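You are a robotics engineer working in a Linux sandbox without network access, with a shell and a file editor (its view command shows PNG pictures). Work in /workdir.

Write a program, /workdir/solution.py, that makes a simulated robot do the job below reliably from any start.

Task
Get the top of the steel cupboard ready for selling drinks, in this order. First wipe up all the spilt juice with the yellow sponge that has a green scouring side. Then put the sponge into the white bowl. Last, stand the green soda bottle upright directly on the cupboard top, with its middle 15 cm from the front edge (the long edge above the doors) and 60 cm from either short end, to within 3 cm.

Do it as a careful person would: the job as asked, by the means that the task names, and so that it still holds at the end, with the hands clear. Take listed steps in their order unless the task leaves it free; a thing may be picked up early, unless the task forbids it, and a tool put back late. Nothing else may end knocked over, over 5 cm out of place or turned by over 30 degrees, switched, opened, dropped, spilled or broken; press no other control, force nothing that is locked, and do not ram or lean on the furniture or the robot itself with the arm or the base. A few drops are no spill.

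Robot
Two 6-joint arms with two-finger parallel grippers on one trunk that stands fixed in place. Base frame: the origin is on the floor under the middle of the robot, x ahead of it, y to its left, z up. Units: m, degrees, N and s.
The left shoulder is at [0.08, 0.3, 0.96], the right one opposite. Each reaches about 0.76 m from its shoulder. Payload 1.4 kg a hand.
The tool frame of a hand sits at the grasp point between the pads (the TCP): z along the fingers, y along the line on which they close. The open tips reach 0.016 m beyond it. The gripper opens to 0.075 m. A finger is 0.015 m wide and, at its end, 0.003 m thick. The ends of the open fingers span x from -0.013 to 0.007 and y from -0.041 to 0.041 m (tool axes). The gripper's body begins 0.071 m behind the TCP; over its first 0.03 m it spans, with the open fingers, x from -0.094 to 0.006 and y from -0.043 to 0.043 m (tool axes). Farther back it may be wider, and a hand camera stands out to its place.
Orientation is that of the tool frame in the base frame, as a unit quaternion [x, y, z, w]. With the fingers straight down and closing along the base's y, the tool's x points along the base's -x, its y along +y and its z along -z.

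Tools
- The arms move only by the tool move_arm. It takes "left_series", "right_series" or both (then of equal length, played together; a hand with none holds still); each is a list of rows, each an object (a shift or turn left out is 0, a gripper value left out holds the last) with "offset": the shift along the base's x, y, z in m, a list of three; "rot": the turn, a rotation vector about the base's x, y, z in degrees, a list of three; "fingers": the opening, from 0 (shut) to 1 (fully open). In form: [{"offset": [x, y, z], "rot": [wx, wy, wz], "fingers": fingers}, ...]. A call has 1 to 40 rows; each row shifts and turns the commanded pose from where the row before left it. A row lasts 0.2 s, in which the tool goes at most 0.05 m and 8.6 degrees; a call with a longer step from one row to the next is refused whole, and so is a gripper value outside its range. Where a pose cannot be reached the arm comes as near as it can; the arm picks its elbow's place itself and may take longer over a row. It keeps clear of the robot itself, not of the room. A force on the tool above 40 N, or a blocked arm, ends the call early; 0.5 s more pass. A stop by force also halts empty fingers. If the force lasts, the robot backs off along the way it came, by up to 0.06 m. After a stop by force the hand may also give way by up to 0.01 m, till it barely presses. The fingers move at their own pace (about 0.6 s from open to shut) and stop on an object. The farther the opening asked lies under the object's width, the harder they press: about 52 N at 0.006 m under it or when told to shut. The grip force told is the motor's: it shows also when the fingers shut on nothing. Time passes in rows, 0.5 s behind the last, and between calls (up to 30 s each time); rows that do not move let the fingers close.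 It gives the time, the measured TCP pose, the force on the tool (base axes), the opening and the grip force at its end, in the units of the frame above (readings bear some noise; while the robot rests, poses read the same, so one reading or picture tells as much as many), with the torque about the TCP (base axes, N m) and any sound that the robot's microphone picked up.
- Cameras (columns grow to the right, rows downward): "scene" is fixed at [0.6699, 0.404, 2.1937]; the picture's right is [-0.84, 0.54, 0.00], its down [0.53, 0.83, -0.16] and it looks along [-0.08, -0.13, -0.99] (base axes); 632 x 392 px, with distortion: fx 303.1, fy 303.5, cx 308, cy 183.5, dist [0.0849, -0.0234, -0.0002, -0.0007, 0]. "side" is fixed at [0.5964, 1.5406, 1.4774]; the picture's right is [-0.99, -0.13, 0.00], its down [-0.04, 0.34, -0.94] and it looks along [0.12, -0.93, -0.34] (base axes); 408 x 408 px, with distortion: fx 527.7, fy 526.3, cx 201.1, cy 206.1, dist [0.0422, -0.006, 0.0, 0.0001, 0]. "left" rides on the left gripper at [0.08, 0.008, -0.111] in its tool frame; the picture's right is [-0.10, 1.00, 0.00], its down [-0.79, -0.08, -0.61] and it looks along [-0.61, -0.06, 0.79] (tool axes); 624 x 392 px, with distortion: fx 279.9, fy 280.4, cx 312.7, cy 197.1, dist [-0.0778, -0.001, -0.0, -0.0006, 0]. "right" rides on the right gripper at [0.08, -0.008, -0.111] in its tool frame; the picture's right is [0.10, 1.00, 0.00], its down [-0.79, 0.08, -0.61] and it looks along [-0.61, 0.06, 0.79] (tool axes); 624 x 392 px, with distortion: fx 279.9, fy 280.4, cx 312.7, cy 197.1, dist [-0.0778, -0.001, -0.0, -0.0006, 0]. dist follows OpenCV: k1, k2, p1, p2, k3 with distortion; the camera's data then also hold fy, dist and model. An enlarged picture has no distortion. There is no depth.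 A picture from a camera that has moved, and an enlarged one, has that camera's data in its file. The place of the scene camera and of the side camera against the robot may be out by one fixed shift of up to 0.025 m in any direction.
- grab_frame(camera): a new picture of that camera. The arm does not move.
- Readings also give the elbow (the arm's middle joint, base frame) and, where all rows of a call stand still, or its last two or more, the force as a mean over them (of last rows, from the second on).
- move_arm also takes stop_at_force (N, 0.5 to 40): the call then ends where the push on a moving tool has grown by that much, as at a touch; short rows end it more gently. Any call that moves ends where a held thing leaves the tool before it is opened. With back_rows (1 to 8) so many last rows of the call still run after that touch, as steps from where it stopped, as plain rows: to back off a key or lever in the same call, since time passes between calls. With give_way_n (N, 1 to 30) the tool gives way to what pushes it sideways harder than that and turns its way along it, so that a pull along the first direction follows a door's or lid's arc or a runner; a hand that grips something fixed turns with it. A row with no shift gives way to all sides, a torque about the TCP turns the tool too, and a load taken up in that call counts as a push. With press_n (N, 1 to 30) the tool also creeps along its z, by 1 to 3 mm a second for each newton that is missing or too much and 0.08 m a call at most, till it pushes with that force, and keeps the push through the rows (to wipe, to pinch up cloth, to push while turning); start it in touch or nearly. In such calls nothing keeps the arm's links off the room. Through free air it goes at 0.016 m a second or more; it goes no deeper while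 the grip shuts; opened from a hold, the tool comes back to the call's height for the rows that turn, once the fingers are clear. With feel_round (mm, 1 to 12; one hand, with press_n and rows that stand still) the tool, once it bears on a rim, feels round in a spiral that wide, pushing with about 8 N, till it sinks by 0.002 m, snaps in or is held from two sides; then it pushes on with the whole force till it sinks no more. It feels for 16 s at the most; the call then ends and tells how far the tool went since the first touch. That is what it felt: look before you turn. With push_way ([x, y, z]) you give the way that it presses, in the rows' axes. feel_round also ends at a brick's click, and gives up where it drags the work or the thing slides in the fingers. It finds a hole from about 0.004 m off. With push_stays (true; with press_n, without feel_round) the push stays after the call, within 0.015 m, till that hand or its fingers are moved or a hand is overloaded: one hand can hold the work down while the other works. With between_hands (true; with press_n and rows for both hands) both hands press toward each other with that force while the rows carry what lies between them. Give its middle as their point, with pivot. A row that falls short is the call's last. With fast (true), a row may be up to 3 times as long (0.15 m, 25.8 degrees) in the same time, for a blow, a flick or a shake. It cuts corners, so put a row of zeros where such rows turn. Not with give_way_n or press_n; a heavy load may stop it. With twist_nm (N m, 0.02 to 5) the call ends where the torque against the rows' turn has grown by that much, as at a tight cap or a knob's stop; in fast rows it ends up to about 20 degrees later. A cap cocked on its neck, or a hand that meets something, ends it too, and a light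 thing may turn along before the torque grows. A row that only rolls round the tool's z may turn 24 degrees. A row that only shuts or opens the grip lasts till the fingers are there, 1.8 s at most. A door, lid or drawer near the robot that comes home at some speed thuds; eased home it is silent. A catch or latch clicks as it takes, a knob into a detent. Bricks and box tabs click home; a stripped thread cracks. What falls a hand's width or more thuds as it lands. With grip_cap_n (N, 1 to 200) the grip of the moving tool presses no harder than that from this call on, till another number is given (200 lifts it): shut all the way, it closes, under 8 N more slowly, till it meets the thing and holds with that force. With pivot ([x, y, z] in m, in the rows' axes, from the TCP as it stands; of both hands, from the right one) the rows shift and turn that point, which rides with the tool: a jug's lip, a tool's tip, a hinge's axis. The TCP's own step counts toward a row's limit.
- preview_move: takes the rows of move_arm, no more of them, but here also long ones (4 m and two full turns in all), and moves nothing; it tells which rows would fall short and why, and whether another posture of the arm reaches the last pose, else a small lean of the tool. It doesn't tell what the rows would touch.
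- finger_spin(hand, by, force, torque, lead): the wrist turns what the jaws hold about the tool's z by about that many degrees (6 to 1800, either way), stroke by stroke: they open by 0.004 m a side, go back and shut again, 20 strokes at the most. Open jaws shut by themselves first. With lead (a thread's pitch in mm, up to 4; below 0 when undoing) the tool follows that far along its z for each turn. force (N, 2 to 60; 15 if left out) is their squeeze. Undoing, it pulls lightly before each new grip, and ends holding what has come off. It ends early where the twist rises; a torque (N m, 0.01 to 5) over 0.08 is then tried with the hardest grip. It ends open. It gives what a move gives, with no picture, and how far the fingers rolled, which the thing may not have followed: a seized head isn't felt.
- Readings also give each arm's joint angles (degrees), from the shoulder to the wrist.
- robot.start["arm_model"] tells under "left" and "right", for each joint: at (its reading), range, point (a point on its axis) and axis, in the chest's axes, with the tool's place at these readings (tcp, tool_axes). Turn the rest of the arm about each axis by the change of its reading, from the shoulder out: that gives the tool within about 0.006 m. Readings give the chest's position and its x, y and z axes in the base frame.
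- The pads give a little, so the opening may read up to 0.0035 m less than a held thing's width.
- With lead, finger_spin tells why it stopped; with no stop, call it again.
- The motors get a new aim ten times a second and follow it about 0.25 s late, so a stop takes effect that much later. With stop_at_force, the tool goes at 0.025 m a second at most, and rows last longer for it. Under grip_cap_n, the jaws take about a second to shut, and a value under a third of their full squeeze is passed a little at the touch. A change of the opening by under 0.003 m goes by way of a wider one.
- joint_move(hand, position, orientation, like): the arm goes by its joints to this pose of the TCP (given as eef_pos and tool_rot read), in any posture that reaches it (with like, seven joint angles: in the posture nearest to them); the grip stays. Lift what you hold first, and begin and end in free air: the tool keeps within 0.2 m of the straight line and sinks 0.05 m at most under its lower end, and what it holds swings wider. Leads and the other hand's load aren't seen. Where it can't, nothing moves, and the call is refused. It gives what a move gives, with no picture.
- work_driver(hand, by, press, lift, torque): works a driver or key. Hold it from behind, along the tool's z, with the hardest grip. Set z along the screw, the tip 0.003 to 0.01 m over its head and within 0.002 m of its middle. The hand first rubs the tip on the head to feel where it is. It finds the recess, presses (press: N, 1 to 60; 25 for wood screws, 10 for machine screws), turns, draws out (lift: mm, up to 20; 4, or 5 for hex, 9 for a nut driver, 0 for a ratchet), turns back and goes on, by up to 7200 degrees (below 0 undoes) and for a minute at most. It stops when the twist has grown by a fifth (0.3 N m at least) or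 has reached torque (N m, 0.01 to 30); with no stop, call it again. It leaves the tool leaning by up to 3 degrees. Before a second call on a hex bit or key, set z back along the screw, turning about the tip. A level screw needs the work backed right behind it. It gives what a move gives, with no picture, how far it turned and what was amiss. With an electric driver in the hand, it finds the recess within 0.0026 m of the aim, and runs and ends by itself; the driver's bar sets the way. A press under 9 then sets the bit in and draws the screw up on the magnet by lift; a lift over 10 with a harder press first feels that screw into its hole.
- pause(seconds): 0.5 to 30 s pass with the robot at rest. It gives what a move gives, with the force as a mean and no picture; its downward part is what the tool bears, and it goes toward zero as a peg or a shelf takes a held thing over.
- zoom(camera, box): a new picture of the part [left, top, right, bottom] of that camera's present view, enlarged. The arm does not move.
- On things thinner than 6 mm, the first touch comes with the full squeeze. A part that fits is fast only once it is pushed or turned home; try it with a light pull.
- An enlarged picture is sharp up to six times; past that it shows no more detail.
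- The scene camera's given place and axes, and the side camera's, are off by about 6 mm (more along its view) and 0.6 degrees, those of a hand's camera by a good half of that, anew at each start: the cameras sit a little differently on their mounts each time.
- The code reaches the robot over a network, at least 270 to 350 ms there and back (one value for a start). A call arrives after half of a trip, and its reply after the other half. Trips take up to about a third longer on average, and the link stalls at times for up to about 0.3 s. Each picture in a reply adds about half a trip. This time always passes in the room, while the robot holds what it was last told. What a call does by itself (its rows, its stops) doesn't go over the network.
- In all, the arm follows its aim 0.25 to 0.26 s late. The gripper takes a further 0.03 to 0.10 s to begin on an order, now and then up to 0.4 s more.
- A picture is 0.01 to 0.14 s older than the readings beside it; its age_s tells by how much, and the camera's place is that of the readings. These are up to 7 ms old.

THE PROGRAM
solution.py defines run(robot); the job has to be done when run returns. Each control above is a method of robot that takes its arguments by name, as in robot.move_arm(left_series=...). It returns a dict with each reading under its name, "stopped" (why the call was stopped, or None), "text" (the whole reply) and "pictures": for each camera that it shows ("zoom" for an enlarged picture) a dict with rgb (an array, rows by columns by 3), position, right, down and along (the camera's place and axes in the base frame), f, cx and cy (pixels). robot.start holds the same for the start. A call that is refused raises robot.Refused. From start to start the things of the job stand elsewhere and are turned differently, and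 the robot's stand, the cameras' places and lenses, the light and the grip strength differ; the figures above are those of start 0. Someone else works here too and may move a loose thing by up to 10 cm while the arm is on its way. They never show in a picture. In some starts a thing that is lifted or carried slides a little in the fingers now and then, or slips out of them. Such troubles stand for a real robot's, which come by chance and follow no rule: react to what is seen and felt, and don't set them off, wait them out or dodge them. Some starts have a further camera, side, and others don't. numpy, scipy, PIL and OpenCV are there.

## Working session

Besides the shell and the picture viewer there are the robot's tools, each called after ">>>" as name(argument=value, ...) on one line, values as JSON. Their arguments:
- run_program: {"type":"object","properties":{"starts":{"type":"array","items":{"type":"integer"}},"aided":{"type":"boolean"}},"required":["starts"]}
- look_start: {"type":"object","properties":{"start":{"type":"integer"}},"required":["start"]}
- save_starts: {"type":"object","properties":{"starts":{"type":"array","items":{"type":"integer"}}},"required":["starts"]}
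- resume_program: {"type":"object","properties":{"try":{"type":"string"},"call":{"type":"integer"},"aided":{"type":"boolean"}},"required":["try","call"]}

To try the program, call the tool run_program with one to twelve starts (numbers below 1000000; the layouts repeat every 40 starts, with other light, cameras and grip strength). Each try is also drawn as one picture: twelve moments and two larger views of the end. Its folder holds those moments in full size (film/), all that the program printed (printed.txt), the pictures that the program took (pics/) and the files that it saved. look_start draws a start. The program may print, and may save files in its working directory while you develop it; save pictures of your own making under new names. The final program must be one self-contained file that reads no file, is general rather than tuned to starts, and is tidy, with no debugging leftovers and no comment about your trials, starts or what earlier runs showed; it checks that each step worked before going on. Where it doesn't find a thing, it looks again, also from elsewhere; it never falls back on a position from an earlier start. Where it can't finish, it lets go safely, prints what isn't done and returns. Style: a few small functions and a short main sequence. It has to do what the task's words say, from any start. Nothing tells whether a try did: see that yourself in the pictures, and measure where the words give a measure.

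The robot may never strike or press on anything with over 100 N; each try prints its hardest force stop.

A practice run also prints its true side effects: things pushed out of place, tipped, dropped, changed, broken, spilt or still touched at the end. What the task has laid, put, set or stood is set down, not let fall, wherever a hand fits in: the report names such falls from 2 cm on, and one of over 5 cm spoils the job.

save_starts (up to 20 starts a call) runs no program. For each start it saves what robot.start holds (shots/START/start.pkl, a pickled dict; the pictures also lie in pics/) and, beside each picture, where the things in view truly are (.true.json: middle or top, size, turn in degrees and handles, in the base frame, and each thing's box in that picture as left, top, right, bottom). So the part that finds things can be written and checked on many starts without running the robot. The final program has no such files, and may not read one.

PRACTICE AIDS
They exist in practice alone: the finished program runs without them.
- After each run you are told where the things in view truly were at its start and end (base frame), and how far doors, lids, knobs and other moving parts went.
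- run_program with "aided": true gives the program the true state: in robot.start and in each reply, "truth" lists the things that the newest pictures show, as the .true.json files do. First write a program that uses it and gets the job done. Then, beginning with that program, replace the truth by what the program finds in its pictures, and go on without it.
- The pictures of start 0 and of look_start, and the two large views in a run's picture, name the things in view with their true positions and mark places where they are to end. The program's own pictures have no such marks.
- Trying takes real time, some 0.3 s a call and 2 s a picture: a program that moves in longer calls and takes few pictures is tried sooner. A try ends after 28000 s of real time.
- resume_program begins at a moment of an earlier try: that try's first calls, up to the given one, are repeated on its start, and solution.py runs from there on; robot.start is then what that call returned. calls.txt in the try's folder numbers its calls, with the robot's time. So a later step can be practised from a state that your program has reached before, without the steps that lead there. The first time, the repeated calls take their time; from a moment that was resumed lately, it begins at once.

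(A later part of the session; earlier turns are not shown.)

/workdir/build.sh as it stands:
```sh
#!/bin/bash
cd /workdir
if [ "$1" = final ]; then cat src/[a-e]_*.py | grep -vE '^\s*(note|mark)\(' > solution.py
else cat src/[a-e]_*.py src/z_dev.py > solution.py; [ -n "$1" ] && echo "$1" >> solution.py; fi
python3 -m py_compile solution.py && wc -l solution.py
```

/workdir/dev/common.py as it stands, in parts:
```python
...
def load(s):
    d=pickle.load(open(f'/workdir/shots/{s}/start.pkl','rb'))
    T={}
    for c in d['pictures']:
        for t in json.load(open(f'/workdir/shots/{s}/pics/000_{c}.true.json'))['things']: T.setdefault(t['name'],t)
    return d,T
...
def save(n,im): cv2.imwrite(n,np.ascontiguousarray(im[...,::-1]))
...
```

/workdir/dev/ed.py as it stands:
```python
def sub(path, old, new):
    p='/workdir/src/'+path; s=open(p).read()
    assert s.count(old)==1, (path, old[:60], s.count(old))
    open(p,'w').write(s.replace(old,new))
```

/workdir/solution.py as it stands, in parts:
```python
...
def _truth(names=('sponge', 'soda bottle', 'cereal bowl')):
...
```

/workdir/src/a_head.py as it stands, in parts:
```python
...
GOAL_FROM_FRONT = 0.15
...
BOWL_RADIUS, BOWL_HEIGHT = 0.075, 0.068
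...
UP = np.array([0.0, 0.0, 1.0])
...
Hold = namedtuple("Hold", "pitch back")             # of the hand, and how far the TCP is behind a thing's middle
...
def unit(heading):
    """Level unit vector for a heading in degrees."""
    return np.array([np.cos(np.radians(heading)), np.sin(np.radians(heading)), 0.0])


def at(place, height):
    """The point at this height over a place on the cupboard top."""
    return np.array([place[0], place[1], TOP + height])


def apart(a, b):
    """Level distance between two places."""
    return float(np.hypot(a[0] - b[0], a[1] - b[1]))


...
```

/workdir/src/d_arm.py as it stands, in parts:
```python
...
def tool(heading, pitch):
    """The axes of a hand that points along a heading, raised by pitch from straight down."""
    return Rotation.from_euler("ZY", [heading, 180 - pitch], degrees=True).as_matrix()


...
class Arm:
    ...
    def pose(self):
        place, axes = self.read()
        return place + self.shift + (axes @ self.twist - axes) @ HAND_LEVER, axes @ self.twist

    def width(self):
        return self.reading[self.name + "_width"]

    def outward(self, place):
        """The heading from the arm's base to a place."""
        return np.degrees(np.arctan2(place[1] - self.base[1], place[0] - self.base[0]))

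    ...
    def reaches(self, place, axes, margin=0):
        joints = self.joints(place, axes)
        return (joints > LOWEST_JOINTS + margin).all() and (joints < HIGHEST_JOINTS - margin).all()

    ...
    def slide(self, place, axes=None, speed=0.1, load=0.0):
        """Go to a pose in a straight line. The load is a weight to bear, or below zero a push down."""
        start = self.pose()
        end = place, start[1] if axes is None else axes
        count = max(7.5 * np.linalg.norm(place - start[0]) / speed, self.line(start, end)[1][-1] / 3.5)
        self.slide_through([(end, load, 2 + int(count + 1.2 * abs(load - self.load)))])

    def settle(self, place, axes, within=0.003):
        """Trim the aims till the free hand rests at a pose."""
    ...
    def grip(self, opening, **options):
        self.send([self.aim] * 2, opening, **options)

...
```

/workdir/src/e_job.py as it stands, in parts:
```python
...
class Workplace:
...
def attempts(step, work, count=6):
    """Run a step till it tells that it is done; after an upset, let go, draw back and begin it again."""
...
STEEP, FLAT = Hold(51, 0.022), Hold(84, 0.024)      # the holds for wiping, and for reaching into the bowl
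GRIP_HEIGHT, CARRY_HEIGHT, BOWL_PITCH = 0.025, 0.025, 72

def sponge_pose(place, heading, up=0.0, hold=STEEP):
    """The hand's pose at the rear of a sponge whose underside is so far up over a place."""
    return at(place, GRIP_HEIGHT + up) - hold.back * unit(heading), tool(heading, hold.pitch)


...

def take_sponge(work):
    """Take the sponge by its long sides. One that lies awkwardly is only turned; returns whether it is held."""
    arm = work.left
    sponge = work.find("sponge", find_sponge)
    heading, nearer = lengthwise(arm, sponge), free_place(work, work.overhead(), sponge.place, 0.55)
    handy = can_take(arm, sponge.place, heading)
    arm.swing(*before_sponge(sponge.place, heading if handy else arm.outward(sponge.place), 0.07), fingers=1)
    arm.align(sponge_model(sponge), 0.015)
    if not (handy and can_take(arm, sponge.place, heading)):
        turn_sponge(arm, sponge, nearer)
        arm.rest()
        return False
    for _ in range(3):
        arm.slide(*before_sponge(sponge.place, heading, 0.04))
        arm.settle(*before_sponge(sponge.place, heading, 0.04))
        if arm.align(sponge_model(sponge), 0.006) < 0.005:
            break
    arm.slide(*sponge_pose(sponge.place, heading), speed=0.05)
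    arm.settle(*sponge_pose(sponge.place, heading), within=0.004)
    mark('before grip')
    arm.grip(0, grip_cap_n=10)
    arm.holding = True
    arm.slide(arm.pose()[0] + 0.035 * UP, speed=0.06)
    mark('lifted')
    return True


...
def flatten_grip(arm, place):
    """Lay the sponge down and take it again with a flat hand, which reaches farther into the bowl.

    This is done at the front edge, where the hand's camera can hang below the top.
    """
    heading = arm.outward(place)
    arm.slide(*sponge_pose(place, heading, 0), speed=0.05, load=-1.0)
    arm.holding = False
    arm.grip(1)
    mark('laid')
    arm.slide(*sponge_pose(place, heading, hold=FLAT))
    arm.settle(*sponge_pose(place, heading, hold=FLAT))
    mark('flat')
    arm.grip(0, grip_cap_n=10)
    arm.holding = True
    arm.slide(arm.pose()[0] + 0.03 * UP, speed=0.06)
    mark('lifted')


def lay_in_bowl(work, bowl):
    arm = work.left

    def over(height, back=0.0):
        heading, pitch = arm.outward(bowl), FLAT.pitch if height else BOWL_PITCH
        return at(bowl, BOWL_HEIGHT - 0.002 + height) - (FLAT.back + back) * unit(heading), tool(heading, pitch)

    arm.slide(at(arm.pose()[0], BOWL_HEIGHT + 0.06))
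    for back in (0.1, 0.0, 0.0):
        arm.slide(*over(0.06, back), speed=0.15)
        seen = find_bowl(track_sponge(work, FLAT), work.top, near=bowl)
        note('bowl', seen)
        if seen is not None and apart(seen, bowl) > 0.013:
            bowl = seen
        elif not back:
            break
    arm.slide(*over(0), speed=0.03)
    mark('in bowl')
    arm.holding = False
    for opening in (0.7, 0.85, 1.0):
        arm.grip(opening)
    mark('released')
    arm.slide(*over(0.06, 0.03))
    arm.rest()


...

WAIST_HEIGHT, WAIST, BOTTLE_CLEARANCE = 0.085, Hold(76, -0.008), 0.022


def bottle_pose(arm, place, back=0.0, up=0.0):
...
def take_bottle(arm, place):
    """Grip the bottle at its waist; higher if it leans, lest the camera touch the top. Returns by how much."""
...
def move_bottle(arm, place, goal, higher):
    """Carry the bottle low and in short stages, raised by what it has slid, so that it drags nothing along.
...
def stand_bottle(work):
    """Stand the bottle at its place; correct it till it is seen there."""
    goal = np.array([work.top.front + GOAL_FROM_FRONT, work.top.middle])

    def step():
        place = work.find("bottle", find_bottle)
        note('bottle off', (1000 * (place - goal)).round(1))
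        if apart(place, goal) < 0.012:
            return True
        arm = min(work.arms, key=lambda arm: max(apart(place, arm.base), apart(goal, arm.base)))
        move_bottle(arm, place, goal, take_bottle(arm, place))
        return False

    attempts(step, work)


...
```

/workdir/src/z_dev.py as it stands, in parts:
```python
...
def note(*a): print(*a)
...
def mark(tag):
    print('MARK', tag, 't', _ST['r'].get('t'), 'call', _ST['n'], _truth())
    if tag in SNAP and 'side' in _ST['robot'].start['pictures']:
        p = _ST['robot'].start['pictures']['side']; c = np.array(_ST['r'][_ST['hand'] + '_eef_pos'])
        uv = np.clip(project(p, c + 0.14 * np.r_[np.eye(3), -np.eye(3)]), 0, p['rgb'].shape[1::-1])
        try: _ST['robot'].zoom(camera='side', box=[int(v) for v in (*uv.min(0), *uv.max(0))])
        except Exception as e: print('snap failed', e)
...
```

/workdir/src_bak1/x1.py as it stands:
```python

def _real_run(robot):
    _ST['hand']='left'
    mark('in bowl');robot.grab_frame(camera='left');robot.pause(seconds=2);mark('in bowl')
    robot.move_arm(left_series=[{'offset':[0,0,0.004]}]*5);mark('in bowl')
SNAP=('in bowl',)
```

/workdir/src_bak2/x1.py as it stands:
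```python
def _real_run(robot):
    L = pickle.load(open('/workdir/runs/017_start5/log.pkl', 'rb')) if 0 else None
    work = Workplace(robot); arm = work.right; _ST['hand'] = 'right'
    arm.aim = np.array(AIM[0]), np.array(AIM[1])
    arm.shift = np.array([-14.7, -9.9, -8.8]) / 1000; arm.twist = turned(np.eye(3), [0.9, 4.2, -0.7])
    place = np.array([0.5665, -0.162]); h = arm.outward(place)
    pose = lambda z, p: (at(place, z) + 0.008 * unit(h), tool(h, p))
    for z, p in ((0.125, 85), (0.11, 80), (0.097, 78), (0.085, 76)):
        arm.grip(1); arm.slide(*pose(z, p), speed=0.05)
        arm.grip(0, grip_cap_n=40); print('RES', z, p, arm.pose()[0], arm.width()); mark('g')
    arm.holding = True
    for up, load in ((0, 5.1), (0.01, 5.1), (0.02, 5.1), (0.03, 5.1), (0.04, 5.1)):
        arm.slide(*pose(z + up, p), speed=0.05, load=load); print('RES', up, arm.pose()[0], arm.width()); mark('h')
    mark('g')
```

```bash
cd /workdir; sed -n 20,30p runs/029_start19/calls.txt | cut -c1-200; cat src/x1.py; python3 - <<'E'
import pickle,numpy as np
L=pickle.load(open('runs/029_start19/log.pkl','rb'))
for k in (21,23,25):
    print(k, L[k][1]['left_joint angles']); 
print([ (np.round(r['offset'],4).tolist()) for r in L[25][2]['left_series']])
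print(L[25][1]['text'][:600])
print([t for t in L[23][1]['truth'] if t['name']=='sponge'])
print([t for t in L[25][1]['truth'] if t['name']=='sponge'])
E
```

```text
20 43.0 s grab_frame
21 47.0 s move_arm
22 47.3 s grab_frame
23 49.1 s move_arm
24 49.5 s grab_frame
25 52.1 s move_arm
26 56.7 s move_arm
27 58.8 s move_arm
28 59.1 s grab_frame
29 60.7 s move_arm
30 63.4 s move_arm
def _real_run(robot):
    work = Workplace(robot); arm = work.left; _ST['hand'] = 'left'
    arm.aim_unsure = True; arm.rest()
    work.top = work.find('t', find_top); place = work.find('b', find_bottle); take_bottle(arm, place)
    P = lambda r, up, h=-25, dp=0: (at(arm.base + r * unit(h), WAIST_HEIGHT + up), tool(h, 76 + dp))
    r0, h0 = apart(place, arm.base) + 0.008, arm.outward(place)
    arm.slide_through([(arm.pose(), 5.1, 8), (P(r0, 0.05, h0), 5.1, 6), (P(0.56, 0.06, -22), 5.1, 16), (P(0.58, 0.04, -22), 5.1, 4)])
    def go(tag, f):
        try:
            f(); p, R = arm.read()
            print('RES', tag, 'ok', round(1000 * np.linalg.norm(arm.aim[0] - p)), np.linalg.norm(turn_between(R, arm.aim[1])).round(1), (joints_for(arm.base, *arm.aim) - joints_for(arm.base, p, R)).round(1), 'z', arm.pose()[0][2].round(3), 'F', _ST['r']['left_wrist_force']); return True
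        except Upset as u:
            print('RES', tag, 'STOP', str(u)[22:70])
            try: arm.slide_through([(arm.pose(), 5.1, 8), (P(r - 0.02, 0.05, -22), 5.1, 6), (P(r, 0.03, -22), 5.1, 4)])
            except Upset: print('RES  recover STOP')
    for r in (0.54, 0.57, 0.6, 0.63, 0.66, 0.69):
        go(f'{r} down', lambda: arm.slide_through([(P(r - 0.01, 0.045, -22), 5.1, 6), (P(r, 0.025, -22, -2), 5.1, 4)])) and go(' still', lambda: arm.send([arm.aim] * 2))
        go(f'{r} up', lambda: arm.slide_through([(P(r, 0.02, -22), 5.1, 3), (P(r, 0.032, -22), 5.1, 3)])) and go(' still', lambda: arm.send([arm.aim] * 2))
21 [5.2, 18.1, 0.0, 92.5, 19.6, 103.0, 10.9]
23 [3.1, 23.7, 0.0, 91.6, 16.3, 99.6, 8.6]
25 [2.4, 28.7, 0.0, 93.6, 8.4, 99.6, 7.1]
[[0.001, 0.0004, -0.0024], [-0.0027, 0.0007, -0.011], [0.0018, 0.0007, -0.0068], [0.0023, 0.0009, -0.008], [0.0023, 0.0009, -0.008], [0.0019, 0.0007, -0.0068], [0.0013, 0.0005, -0.0046], [0.0004, 0.0002, -0.0016]]
t: 52.1
left_eef_pos: [0.5992, 0.2998, 0.9226]
left_tool_rot: [-0.072, 0.903, 0.041, 0.421]
left_wrist_force: [-1.2, 0.5, 1.6]
left_torque: [0.03, -0.03, 0.02]
left_width: 0.0751
left_grip_force: 0.0
left_joint angles: [2.4, 28.7, 0.0, 93.6, 8.4, 99.6, 7.1]
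left_elbow: [0.2066, 0.2963, 1.1933]
right_eef_pos: [0.3289, -0.3511, 1.0294]
right_tool_rot: [-0.002, 0.966, -0.001, 0.259]
right_wrist_force: [1.3, -0.3, 2.2]
right_torque: [-0.02, 0.03, -0.03]
right_width: 0.0749
right_grip_force: 0.0
right_joint angles: [-12.8, -16.4, 0.0, 109.5, 57.5, 83.7, -11.4]
right_elbow: [0.0041, -0.2888, 1.2083]
[{'name': 'sponge', 'centre': [0.616, 0.303, 0.916], 'corners': [[0.654, 0.341, 0.903], [0.566, 0.323, 0.929], [0.578, 0.264, 0.903], [0.666, 0.283, 0.929]], 'top_z': 0.932}]
[{'name': 'sponge', 'centre': [0.621, 0.327, 0.933], 'corners': [[0.658, 0.359, 0.952], [0.572, 0.323, 0.951], [0.584, 0.295, 0.914], [0.67, 0.331, 0.913]], 'top_z': 0.965}]
```

```bash
cd /workdir; cat > src/x1.py <<'E'
def _real_run(robot):
    rows = [[0.001, 0.0004, -0.0024], [-0.0027, 0.0007, -0.011], [0.0018, 0.0007, -0.0068], [0.0023, 0.0009, -0.008], [0.0023, 0.0009, -0.008], [0.0019, 0.0007, -0.0068], [0.0013, 0.0005, -0.0046], [0.0004, 0.0002, -0.0016]]
    for o in rows:
        r = robot.move_arm(left_series=[{'offset': o}])
        print(r['left_eef_pos'], r['left_wrist_force'], _truth(('sponge',)))
        robot.grab_frame(camera='left')
E
./build.sh; cat src/x1.py >> solution.py
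```

```text
1053 solution.py
```

>>> resume_program(try="029_start19", call=24, aided=true)

```text
start 19: the program ran to its end; ended at 60 s after 16 calls; force stops 0; side effects: sponge was laid on the spill, not wiped over it; picture: runs/031_start19/film.png
truly, at the start (base frame, m): sponge middle [0.713, 0.298, 0.916]; cereal bowl middle [0.759, 0.094, 0.934], turned -86.0 degrees; soda bottle middle [0.57, -0.15, 1.02], turned 0.0 degrees; steel cupboard top top [0.742, 0.1, 0.9], turned -90.0 degrees; plastic plate middle [0.57, -0.15, 0.906], turned 0.0 degrees; dish cloth middle [0.651, 0.519, 0.901]; lid middle [0.57, -0.15, 1.132], turned 0.0 degrees; urn tap lever middle [0.703, -0.28, 1.073], turned to 0.0 degrees (shut 0.0, open 60.0); urn heat dial middle [0.75, -0.22, 0.951], turned to 180.0 degrees (shut 180.0, open 0.0); left steel cupboard sliding door middle [0.492, 0.366, 0.528], slid to 0.0 (shut 0.0, open 0.44); right steel cupboard sliding door middle [0.514, -0.166, 0.528], slid to 0.0 (shut 0.0, open 0.44)
truly, at the end (base frame, m): sponge middle [0.617, 0.303, 0.916]; cereal bowl middle [0.759, 0.094, 0.934], turned -86.0 degrees; soda bottle middle [0.57, -0.15, 1.02], turned 0.0 degrees; steel cupboard top top [0.742, 0.1, 0.9], turned -90.0 degrees; dish cloth middle [0.651, 0.519, 0.901]; lunch box clip middle [0.87, 0.28, 0.945], turned to 0.0 degrees (shut 0.0, open 95.0); lid middle [0.57, -0.15, 1.132], turned 0.0 degrees; plastic plate middle [0.57, -0.15, 0.906], turned 0.0 degrees; lunch box middle [0.948, 0.28, 0.921], turned -90.0 degrees; lunch box lid middle [0.945, 0.28, 0.967], turned to -0.0 degrees (shut 0.0, open 105.0); urn tap lever middle [0.703, -0.28, 1.073], turned to 0.0 degrees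 (shut 0.0, open 60.0); left steel cupboard sliding door middle [0.492, 0.366, 0.528], slid to 0.0 (shut 0.0, open 0.44); spray bottle middle [0.908, 0.6, 1.035], turned -90.0 degrees; urn heat dial middle [0.75, -0.22, 0.951], turned to 180.0 degrees (shut 180.0, open 0.0)
truly, parts that move: urn tap lever turns from 0 (shut) to 60 (open) degrees: 0 at the start, 0 to 0 on the way, 0 at the end; urn heat dial turns from 180 (shut) to 0 (open) degrees: 180 at the start, 180 to 180 on the way, 180 at the end; left steel cupboard sliding door slides from 0 (shut) to 440 (open) mm: 0 at the start, 0 to 0 on the way, 0 at the end; right steel cupboard sliding door slides from 0 (shut) to 440 (open) mm: 0 at the start, 0 to 0 on the way, 0 at the end; lunch box clip turns from 0 (shut) to 95 (open) degrees: 0 at the start, 0 to 0 on the way, 0 at the end; lunch box lid turns from 0 (shut) to 105 (open) degrees: -0 at the start, -0 to -0 on the way, -0 at the end; spray bottle trigger turns from 0 (shut) to 20 (open) degrees: -0 at the start, -0 to -0 on the way, -0 at the end
```

```bash
cd /workdir; cat runs/031_start19/out.txt | cut -c1-150
```

```text
MARK start t 47.5 call 0 sponge [0.617, 0.303, 0.916] yaw 12 | soda b [0.57, -0.15, 1.02] foot 0.904 | cereal [0.759, 0.094, 0.934]
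[0.5852, 0.2934, 0.9571] [-8.4, 0.8, -0.9] sponge [0.617, 0.303, 0.916] yaw 12
[0.5869, 0.2939, 0.9528] [1.6, 0.4, 1.7] sponge [0.617, 0.303, 0.916] yaw 12
[0.5874, 0.2941, 0.9471] [0.4, -0.8, 2.7] sponge [0.617, 0.303, 0.916] yaw 12
[0.5903, 0.2948, 0.9384] [0.2, -0.8, 2.8] sponge [0.617, 0.303, 0.916] yaw 12
[0.5931, 0.2961, 0.9305] [-3.1, -0.1, 1.7] sponge [0.617, 0.303, 0.916] yaw 12
[0.595, 0.2966, 0.9235] [-3.0, 0.3, 2.4] sponge [0.617, 0.303, 0.916] yaw 12
[0.5966, 0.2974, 0.9182] [0.9, -0.7, 2.4] sponge [0.617, 0.303, 0.916] yaw 12
[0.5973, 0.2976, 0.9168] [0.2, -0.4, 1.8] sponge [0.617, 0.303, 0.916] yaw 12
MARK end t 59.3 call 16 sponge [0.617, 0.303, 0.916] yaw 12 | soda b [0.57, -0.15, 1.02] foot 0.904 | cereal [0.759, 0.094, 0.934]
```

```bash
cd /workdir; cat > src/x1.py <<'E'
def _real_run(robot):
    rows = [[0.001, 0.0004, -0.0024], [-0.0027, 0.0007, -0.011], [0.0018, 0.0007, -0.0068], [0.0023, 0.0009, -0.008], [0.0023, 0.0009, -0.008], [0.0019, 0.0007, -0.0068], [0.0013, 0.0005, -0.0046], [0.0004, 0.0002, -0.0016]]
    r = robot.move_arm(left_series=[{'offset': o} for o in rows])
    print(r['left_eef_pos'], r['left_wrist_force'], _truth(('sponge',)))
E
./build.sh; cat src/x1.py >> solution.py; cd dev; python3 - <<'E'
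from PIL import Image
a=[Image.open(f'../runs/031_start19/pics/{n}').convert('RGB') for n in sorted(f for f in __import__('os').listdir('../runs/031_start19/pics') if f.endswith('left.png'))][-8:]
im=Image.new('RGB',(4*300,2*260))
for k,x in enumerate(a): im.paste(x.crop((170,20,470,280)),(300*(k%4),260*(k//4)))
im.save('v.png')
E
```

```text
1053 solution.py
```

View /workdir/dev/v.png

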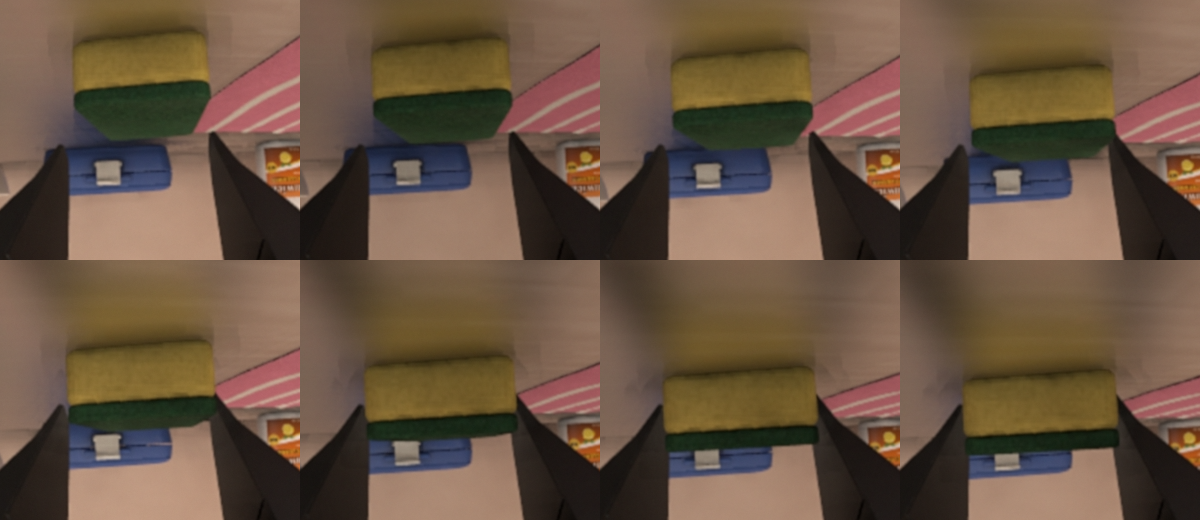

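>>> resume_program(try="029_start19", call=24, aided=true)

```text
start 19: the program ran to its end; ended at 50 s after 1 calls; force stops 0; side effects: sponge was laid on the spill, not wiped over it; picture: runs/032_start19/film.png
truly, at the start (base frame, m): sponge middle [0.713, 0.298, 0.916]; cereal bowl middle [0.759, 0.094, 0.934], turned -86.0 degrees; soda bottle middle [0.57, -0.15, 1.02], turned 0.0 degrees; steel cupboard top top [0.742, 0.1, 0.9], turned -90.0 degrees; plastic plate middle [0.57, -0.15, 0.906], turned 0.0 degrees; dish cloth middle [0.651, 0.519, 0.901]; lid middle [0.57, -0.15, 1.132], turned 0.0 degrees; urn tap lever middle [0.703, -0.28, 1.073], turned to 0.0 degrees (shut 0.0, open 60.0); urn heat dial middle [0.75, -0.22, 0.951], turned to 180.0 degrees (shut 180.0, open 0.0); left steel cupboard sliding door middle [0.492, 0.366, 0.528], slid to 0.0 (shut 0.0, open 0.44); right steel cupboard sliding door middle [0.514, -0.166, 0.528], slid to 0.0 (shut 0.0, open 0.44)
truly, at the end (base frame, m): sponge middle [0.617, 0.303, 0.916]; cereal bowl middle [0.759, 0.094, 0.934], turned -86.0 degrees; soda bottle middle [0.57, -0.15, 1.02], turned 0.0 degrees; steel cupboard top top [0.742, 0.1, 0.9], turned -90.0 degrees; dish cloth middle [0.651, 0.519, 0.901]; lunch box clip middle [0.87, 0.28, 0.945], turned to 0.0 degrees (shut 0.0, open 95.0); lid middle [0.57, -0.15, 1.132], turned 0.0 degrees; plastic plate middle [0.57, -0.15, 0.906], turned 0.0 degrees; lunch box middle [0.948, 0.28, 0.921], turned -90.0 degrees; lunch box lid middle [0.945, 0.28, 0.967], turned to -0.0 degrees (shut 0.0, open 105.0); urn tap lever middle [0.703, -0.28, 1.073], turned to 0.0 degrees (shut 0.0, open 60.0); left steel cupboard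 sliding door middle [0.492, 0.366, 0.528], slid to 0.0 (shut 0.0, open 0.44); spray bottle middle [0.908, 0.6, 1.035], turned -90.0 degrees; urn heat dial middle [0.75, -0.22, 0.951], turned to 180.0 degrees (shut 180.0, open 0.0)
truly, parts that move: urn tap lever turns from 0 (shut) to 60 (open) degrees: 0 at the start, 0 to 0 on the way, 0 at the end; urn heat dial turns from 180 (shut) to 0 (open) degrees: 180 at the start, 180 to 180 on the way, 180 at the end; left steel cupboard sliding door slides from 0 (shut) to 440 (open) mm: 0 at the start, 0 to 0 on the way, 0 at the end; right steel cupboard sliding door slides from 0 (shut) to 440 (open) mm: 0 at the start, 0 to 0 on the way, 0 at the end; lunch box clip turns from 0 (shut) to 95 (open) degrees: 0 at the start, 0 to 0 on the way, 0 at the end; lunch box lid turns from 0 (shut) to 105 (open) degrees: -0 at the start, -0 to -0 on the way, -0 at the end
```

```bash
cd /workdir; cp -r src src_bak3; cd dev; python3 - <<'E'
from ed import sub
sub('e_job.py','''GRIP_HEIGHT, CARRY_HEIGHT, BOWL_PITCH = 0.025, 0.025, 72''','''GRIP_HEIGHT, CARRY_HEIGHT = 0.025, 0.025''')
sub('e_job.py','''def take_sponge(work):''','''def pinch(arm, place, heading, hold):
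    """Grip the sponge and lift it. Fingers that sink in far have caught only its upper edge, and go lower."""
    for again in (True, True, False):
        arm.slide(*sponge_pose(place, heading, hold=hold), speed=0.05)
        arm.settle(*sponge_pose(place, heading, hold=hold), within=0.004)
        mark('before grip')
        arm.grip(0, grip_cap_n=10)
        note('pinched', arm.width())
        if arm.width() > 0.04 or not again:
            break
        arm.grip(1)
        arm.shift = arm.shift + 0.004 * UP
    arm.holding = True
    arm.slide(arm.pose()[0] + 0.033 * UP, speed=0.06)
    mark('lifted')


def take_sponge(work):''')
sub('e_job.py','''    arm.slide(*sponge_pose(sponge.place, heading), speed=0.05)
    arm.settle(*sponge_pose(sponge.place, heading), within=0.004)
    mark('before grip')
    arm.grip(0, grip_cap_n=10)
    arm.holding = True
    arm.slide(arm.pose()[0] + 0.035 * UP, speed=0.06)
    mark('lifted')
    return True
''','''    pinch(arm, sponge.place, heading, STEEP)
    return True
''')
sub('e_job.py','''    arm.slide(*sponge_pose(place, heading, hold=FLAT))
    arm.settle(*sponge_pose(place, heading, hold=FLAT))
    mark('flat')
    arm.grip(0, grip_cap_n=10)
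    arm.holding = True
    arm.slide(arm.pose()[0] + 0.03 * UP, speed=0.06)
    mark('lifted')
''','''    arm.shift = arm.shift + 0.002 * UP
    pinch(arm, place, heading, FLAT)
''')
sub('e_job.py','''    def over(height, back=0.0):
        heading, pitch = arm.outward(bowl), FLAT.pitch if height else BOWL_PITCH
        return at(bowl, BOWL_HEIGHT - 0.002 + height) - (FLAT.back + back) * unit(heading), tool(heading, pitch)
''','''    def over(height, back=0.0, dip=0):
        heading = arm.outward(bowl)
        place = at(bowl, BOWL_HEIGHT + 0.003 - 0.0004 * dip + height) - (FLAT.back + back) * unit(heading)
        return place, tool(heading, FLAT.pitch - dip)
''')
sub('e_job.py','''    arm.slide(at(arm.pose()[0], BOWL_HEIGHT + 0.06))
    for back in (0.1, 0.0, 0.0):
        arm.slide(*over(0.06, back), speed=0.15)''','''    arm.slide(at(arm.pose()[0], BOWL_HEIGHT + 0.06))
    for back in (0.1, 0.0, 0.0):
        arm.slide(*over(0.055, back), speed=0.15)''')
sub('e_job.py','''    arm.slide(*over(0), speed=0.03)
''','''    dip = next((dip for dip in range(12, 0, -2) if arm.reaches(*over(0, 0.005, dip))), 0)
    note('dip', dip)
    arm.slide(*over(0, 0, dip), speed=0.03)
''')
sub('e_job.py','''    arm.slide(*over(0.06, 0.03))
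''','''    arm.slide(*over(0.055, 0.03))
''')
sub('e_job.py','''    """Stand the bottle at its place; correct it till it is seen there."""
    goal = np.array([work.top.front + GOAL_FROM_FRONT, work.top.middle])
''','''    """Stand the bottle at its place, by way of a spot that both arms reach if need be, till it is seen there."""
    goal = np.array([work.top.front + GOAL_FROM_FRONT, work.top.middle])
    between = np.array([work.top.front + 0.08, np.clip(0, goal[1] - 0.05, goal[1] + 0.05)])

    def too_far(arm):
        return apart(goal, arm.base) > LOADED_REACH
''')
sub('e_job.py','''        if apart(place, goal) < 0.012:
            return True
        arm = min(work.arms, key=lambda arm: max(apart(place, arm.base), apart(goal, arm.base)))
        move_bottle(arm, place, goal, take_bottle(arm, place))
        return False

    attempts(step, work)
''','''        if apart(place, goal) < 0.014:
            return True
        arm = min(work.arms, key=lambda arm: apart(place, arm.base) + 0.05 * too_far(arm))
        move_bottle(arm, place, between if too_far(arm) else goal, take_bottle(arm, place))
        return False

    attempts(step, work, 10)
''')
sub('e_job.py','''WAIST_HEIGHT, WAIST, BOTTLE_CLEARANCE = 0.085, Hold(76, -0.008), 0.022
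''','''WAIST_HEIGHT, WAIST, BOTTLE_CLEARANCE = 0.085, Hold(76, -0.008), 0.022
LOADED_REACH = 0.69
''')
E
cd ..; ./build.sh
```

```text
1067 solution.py
```

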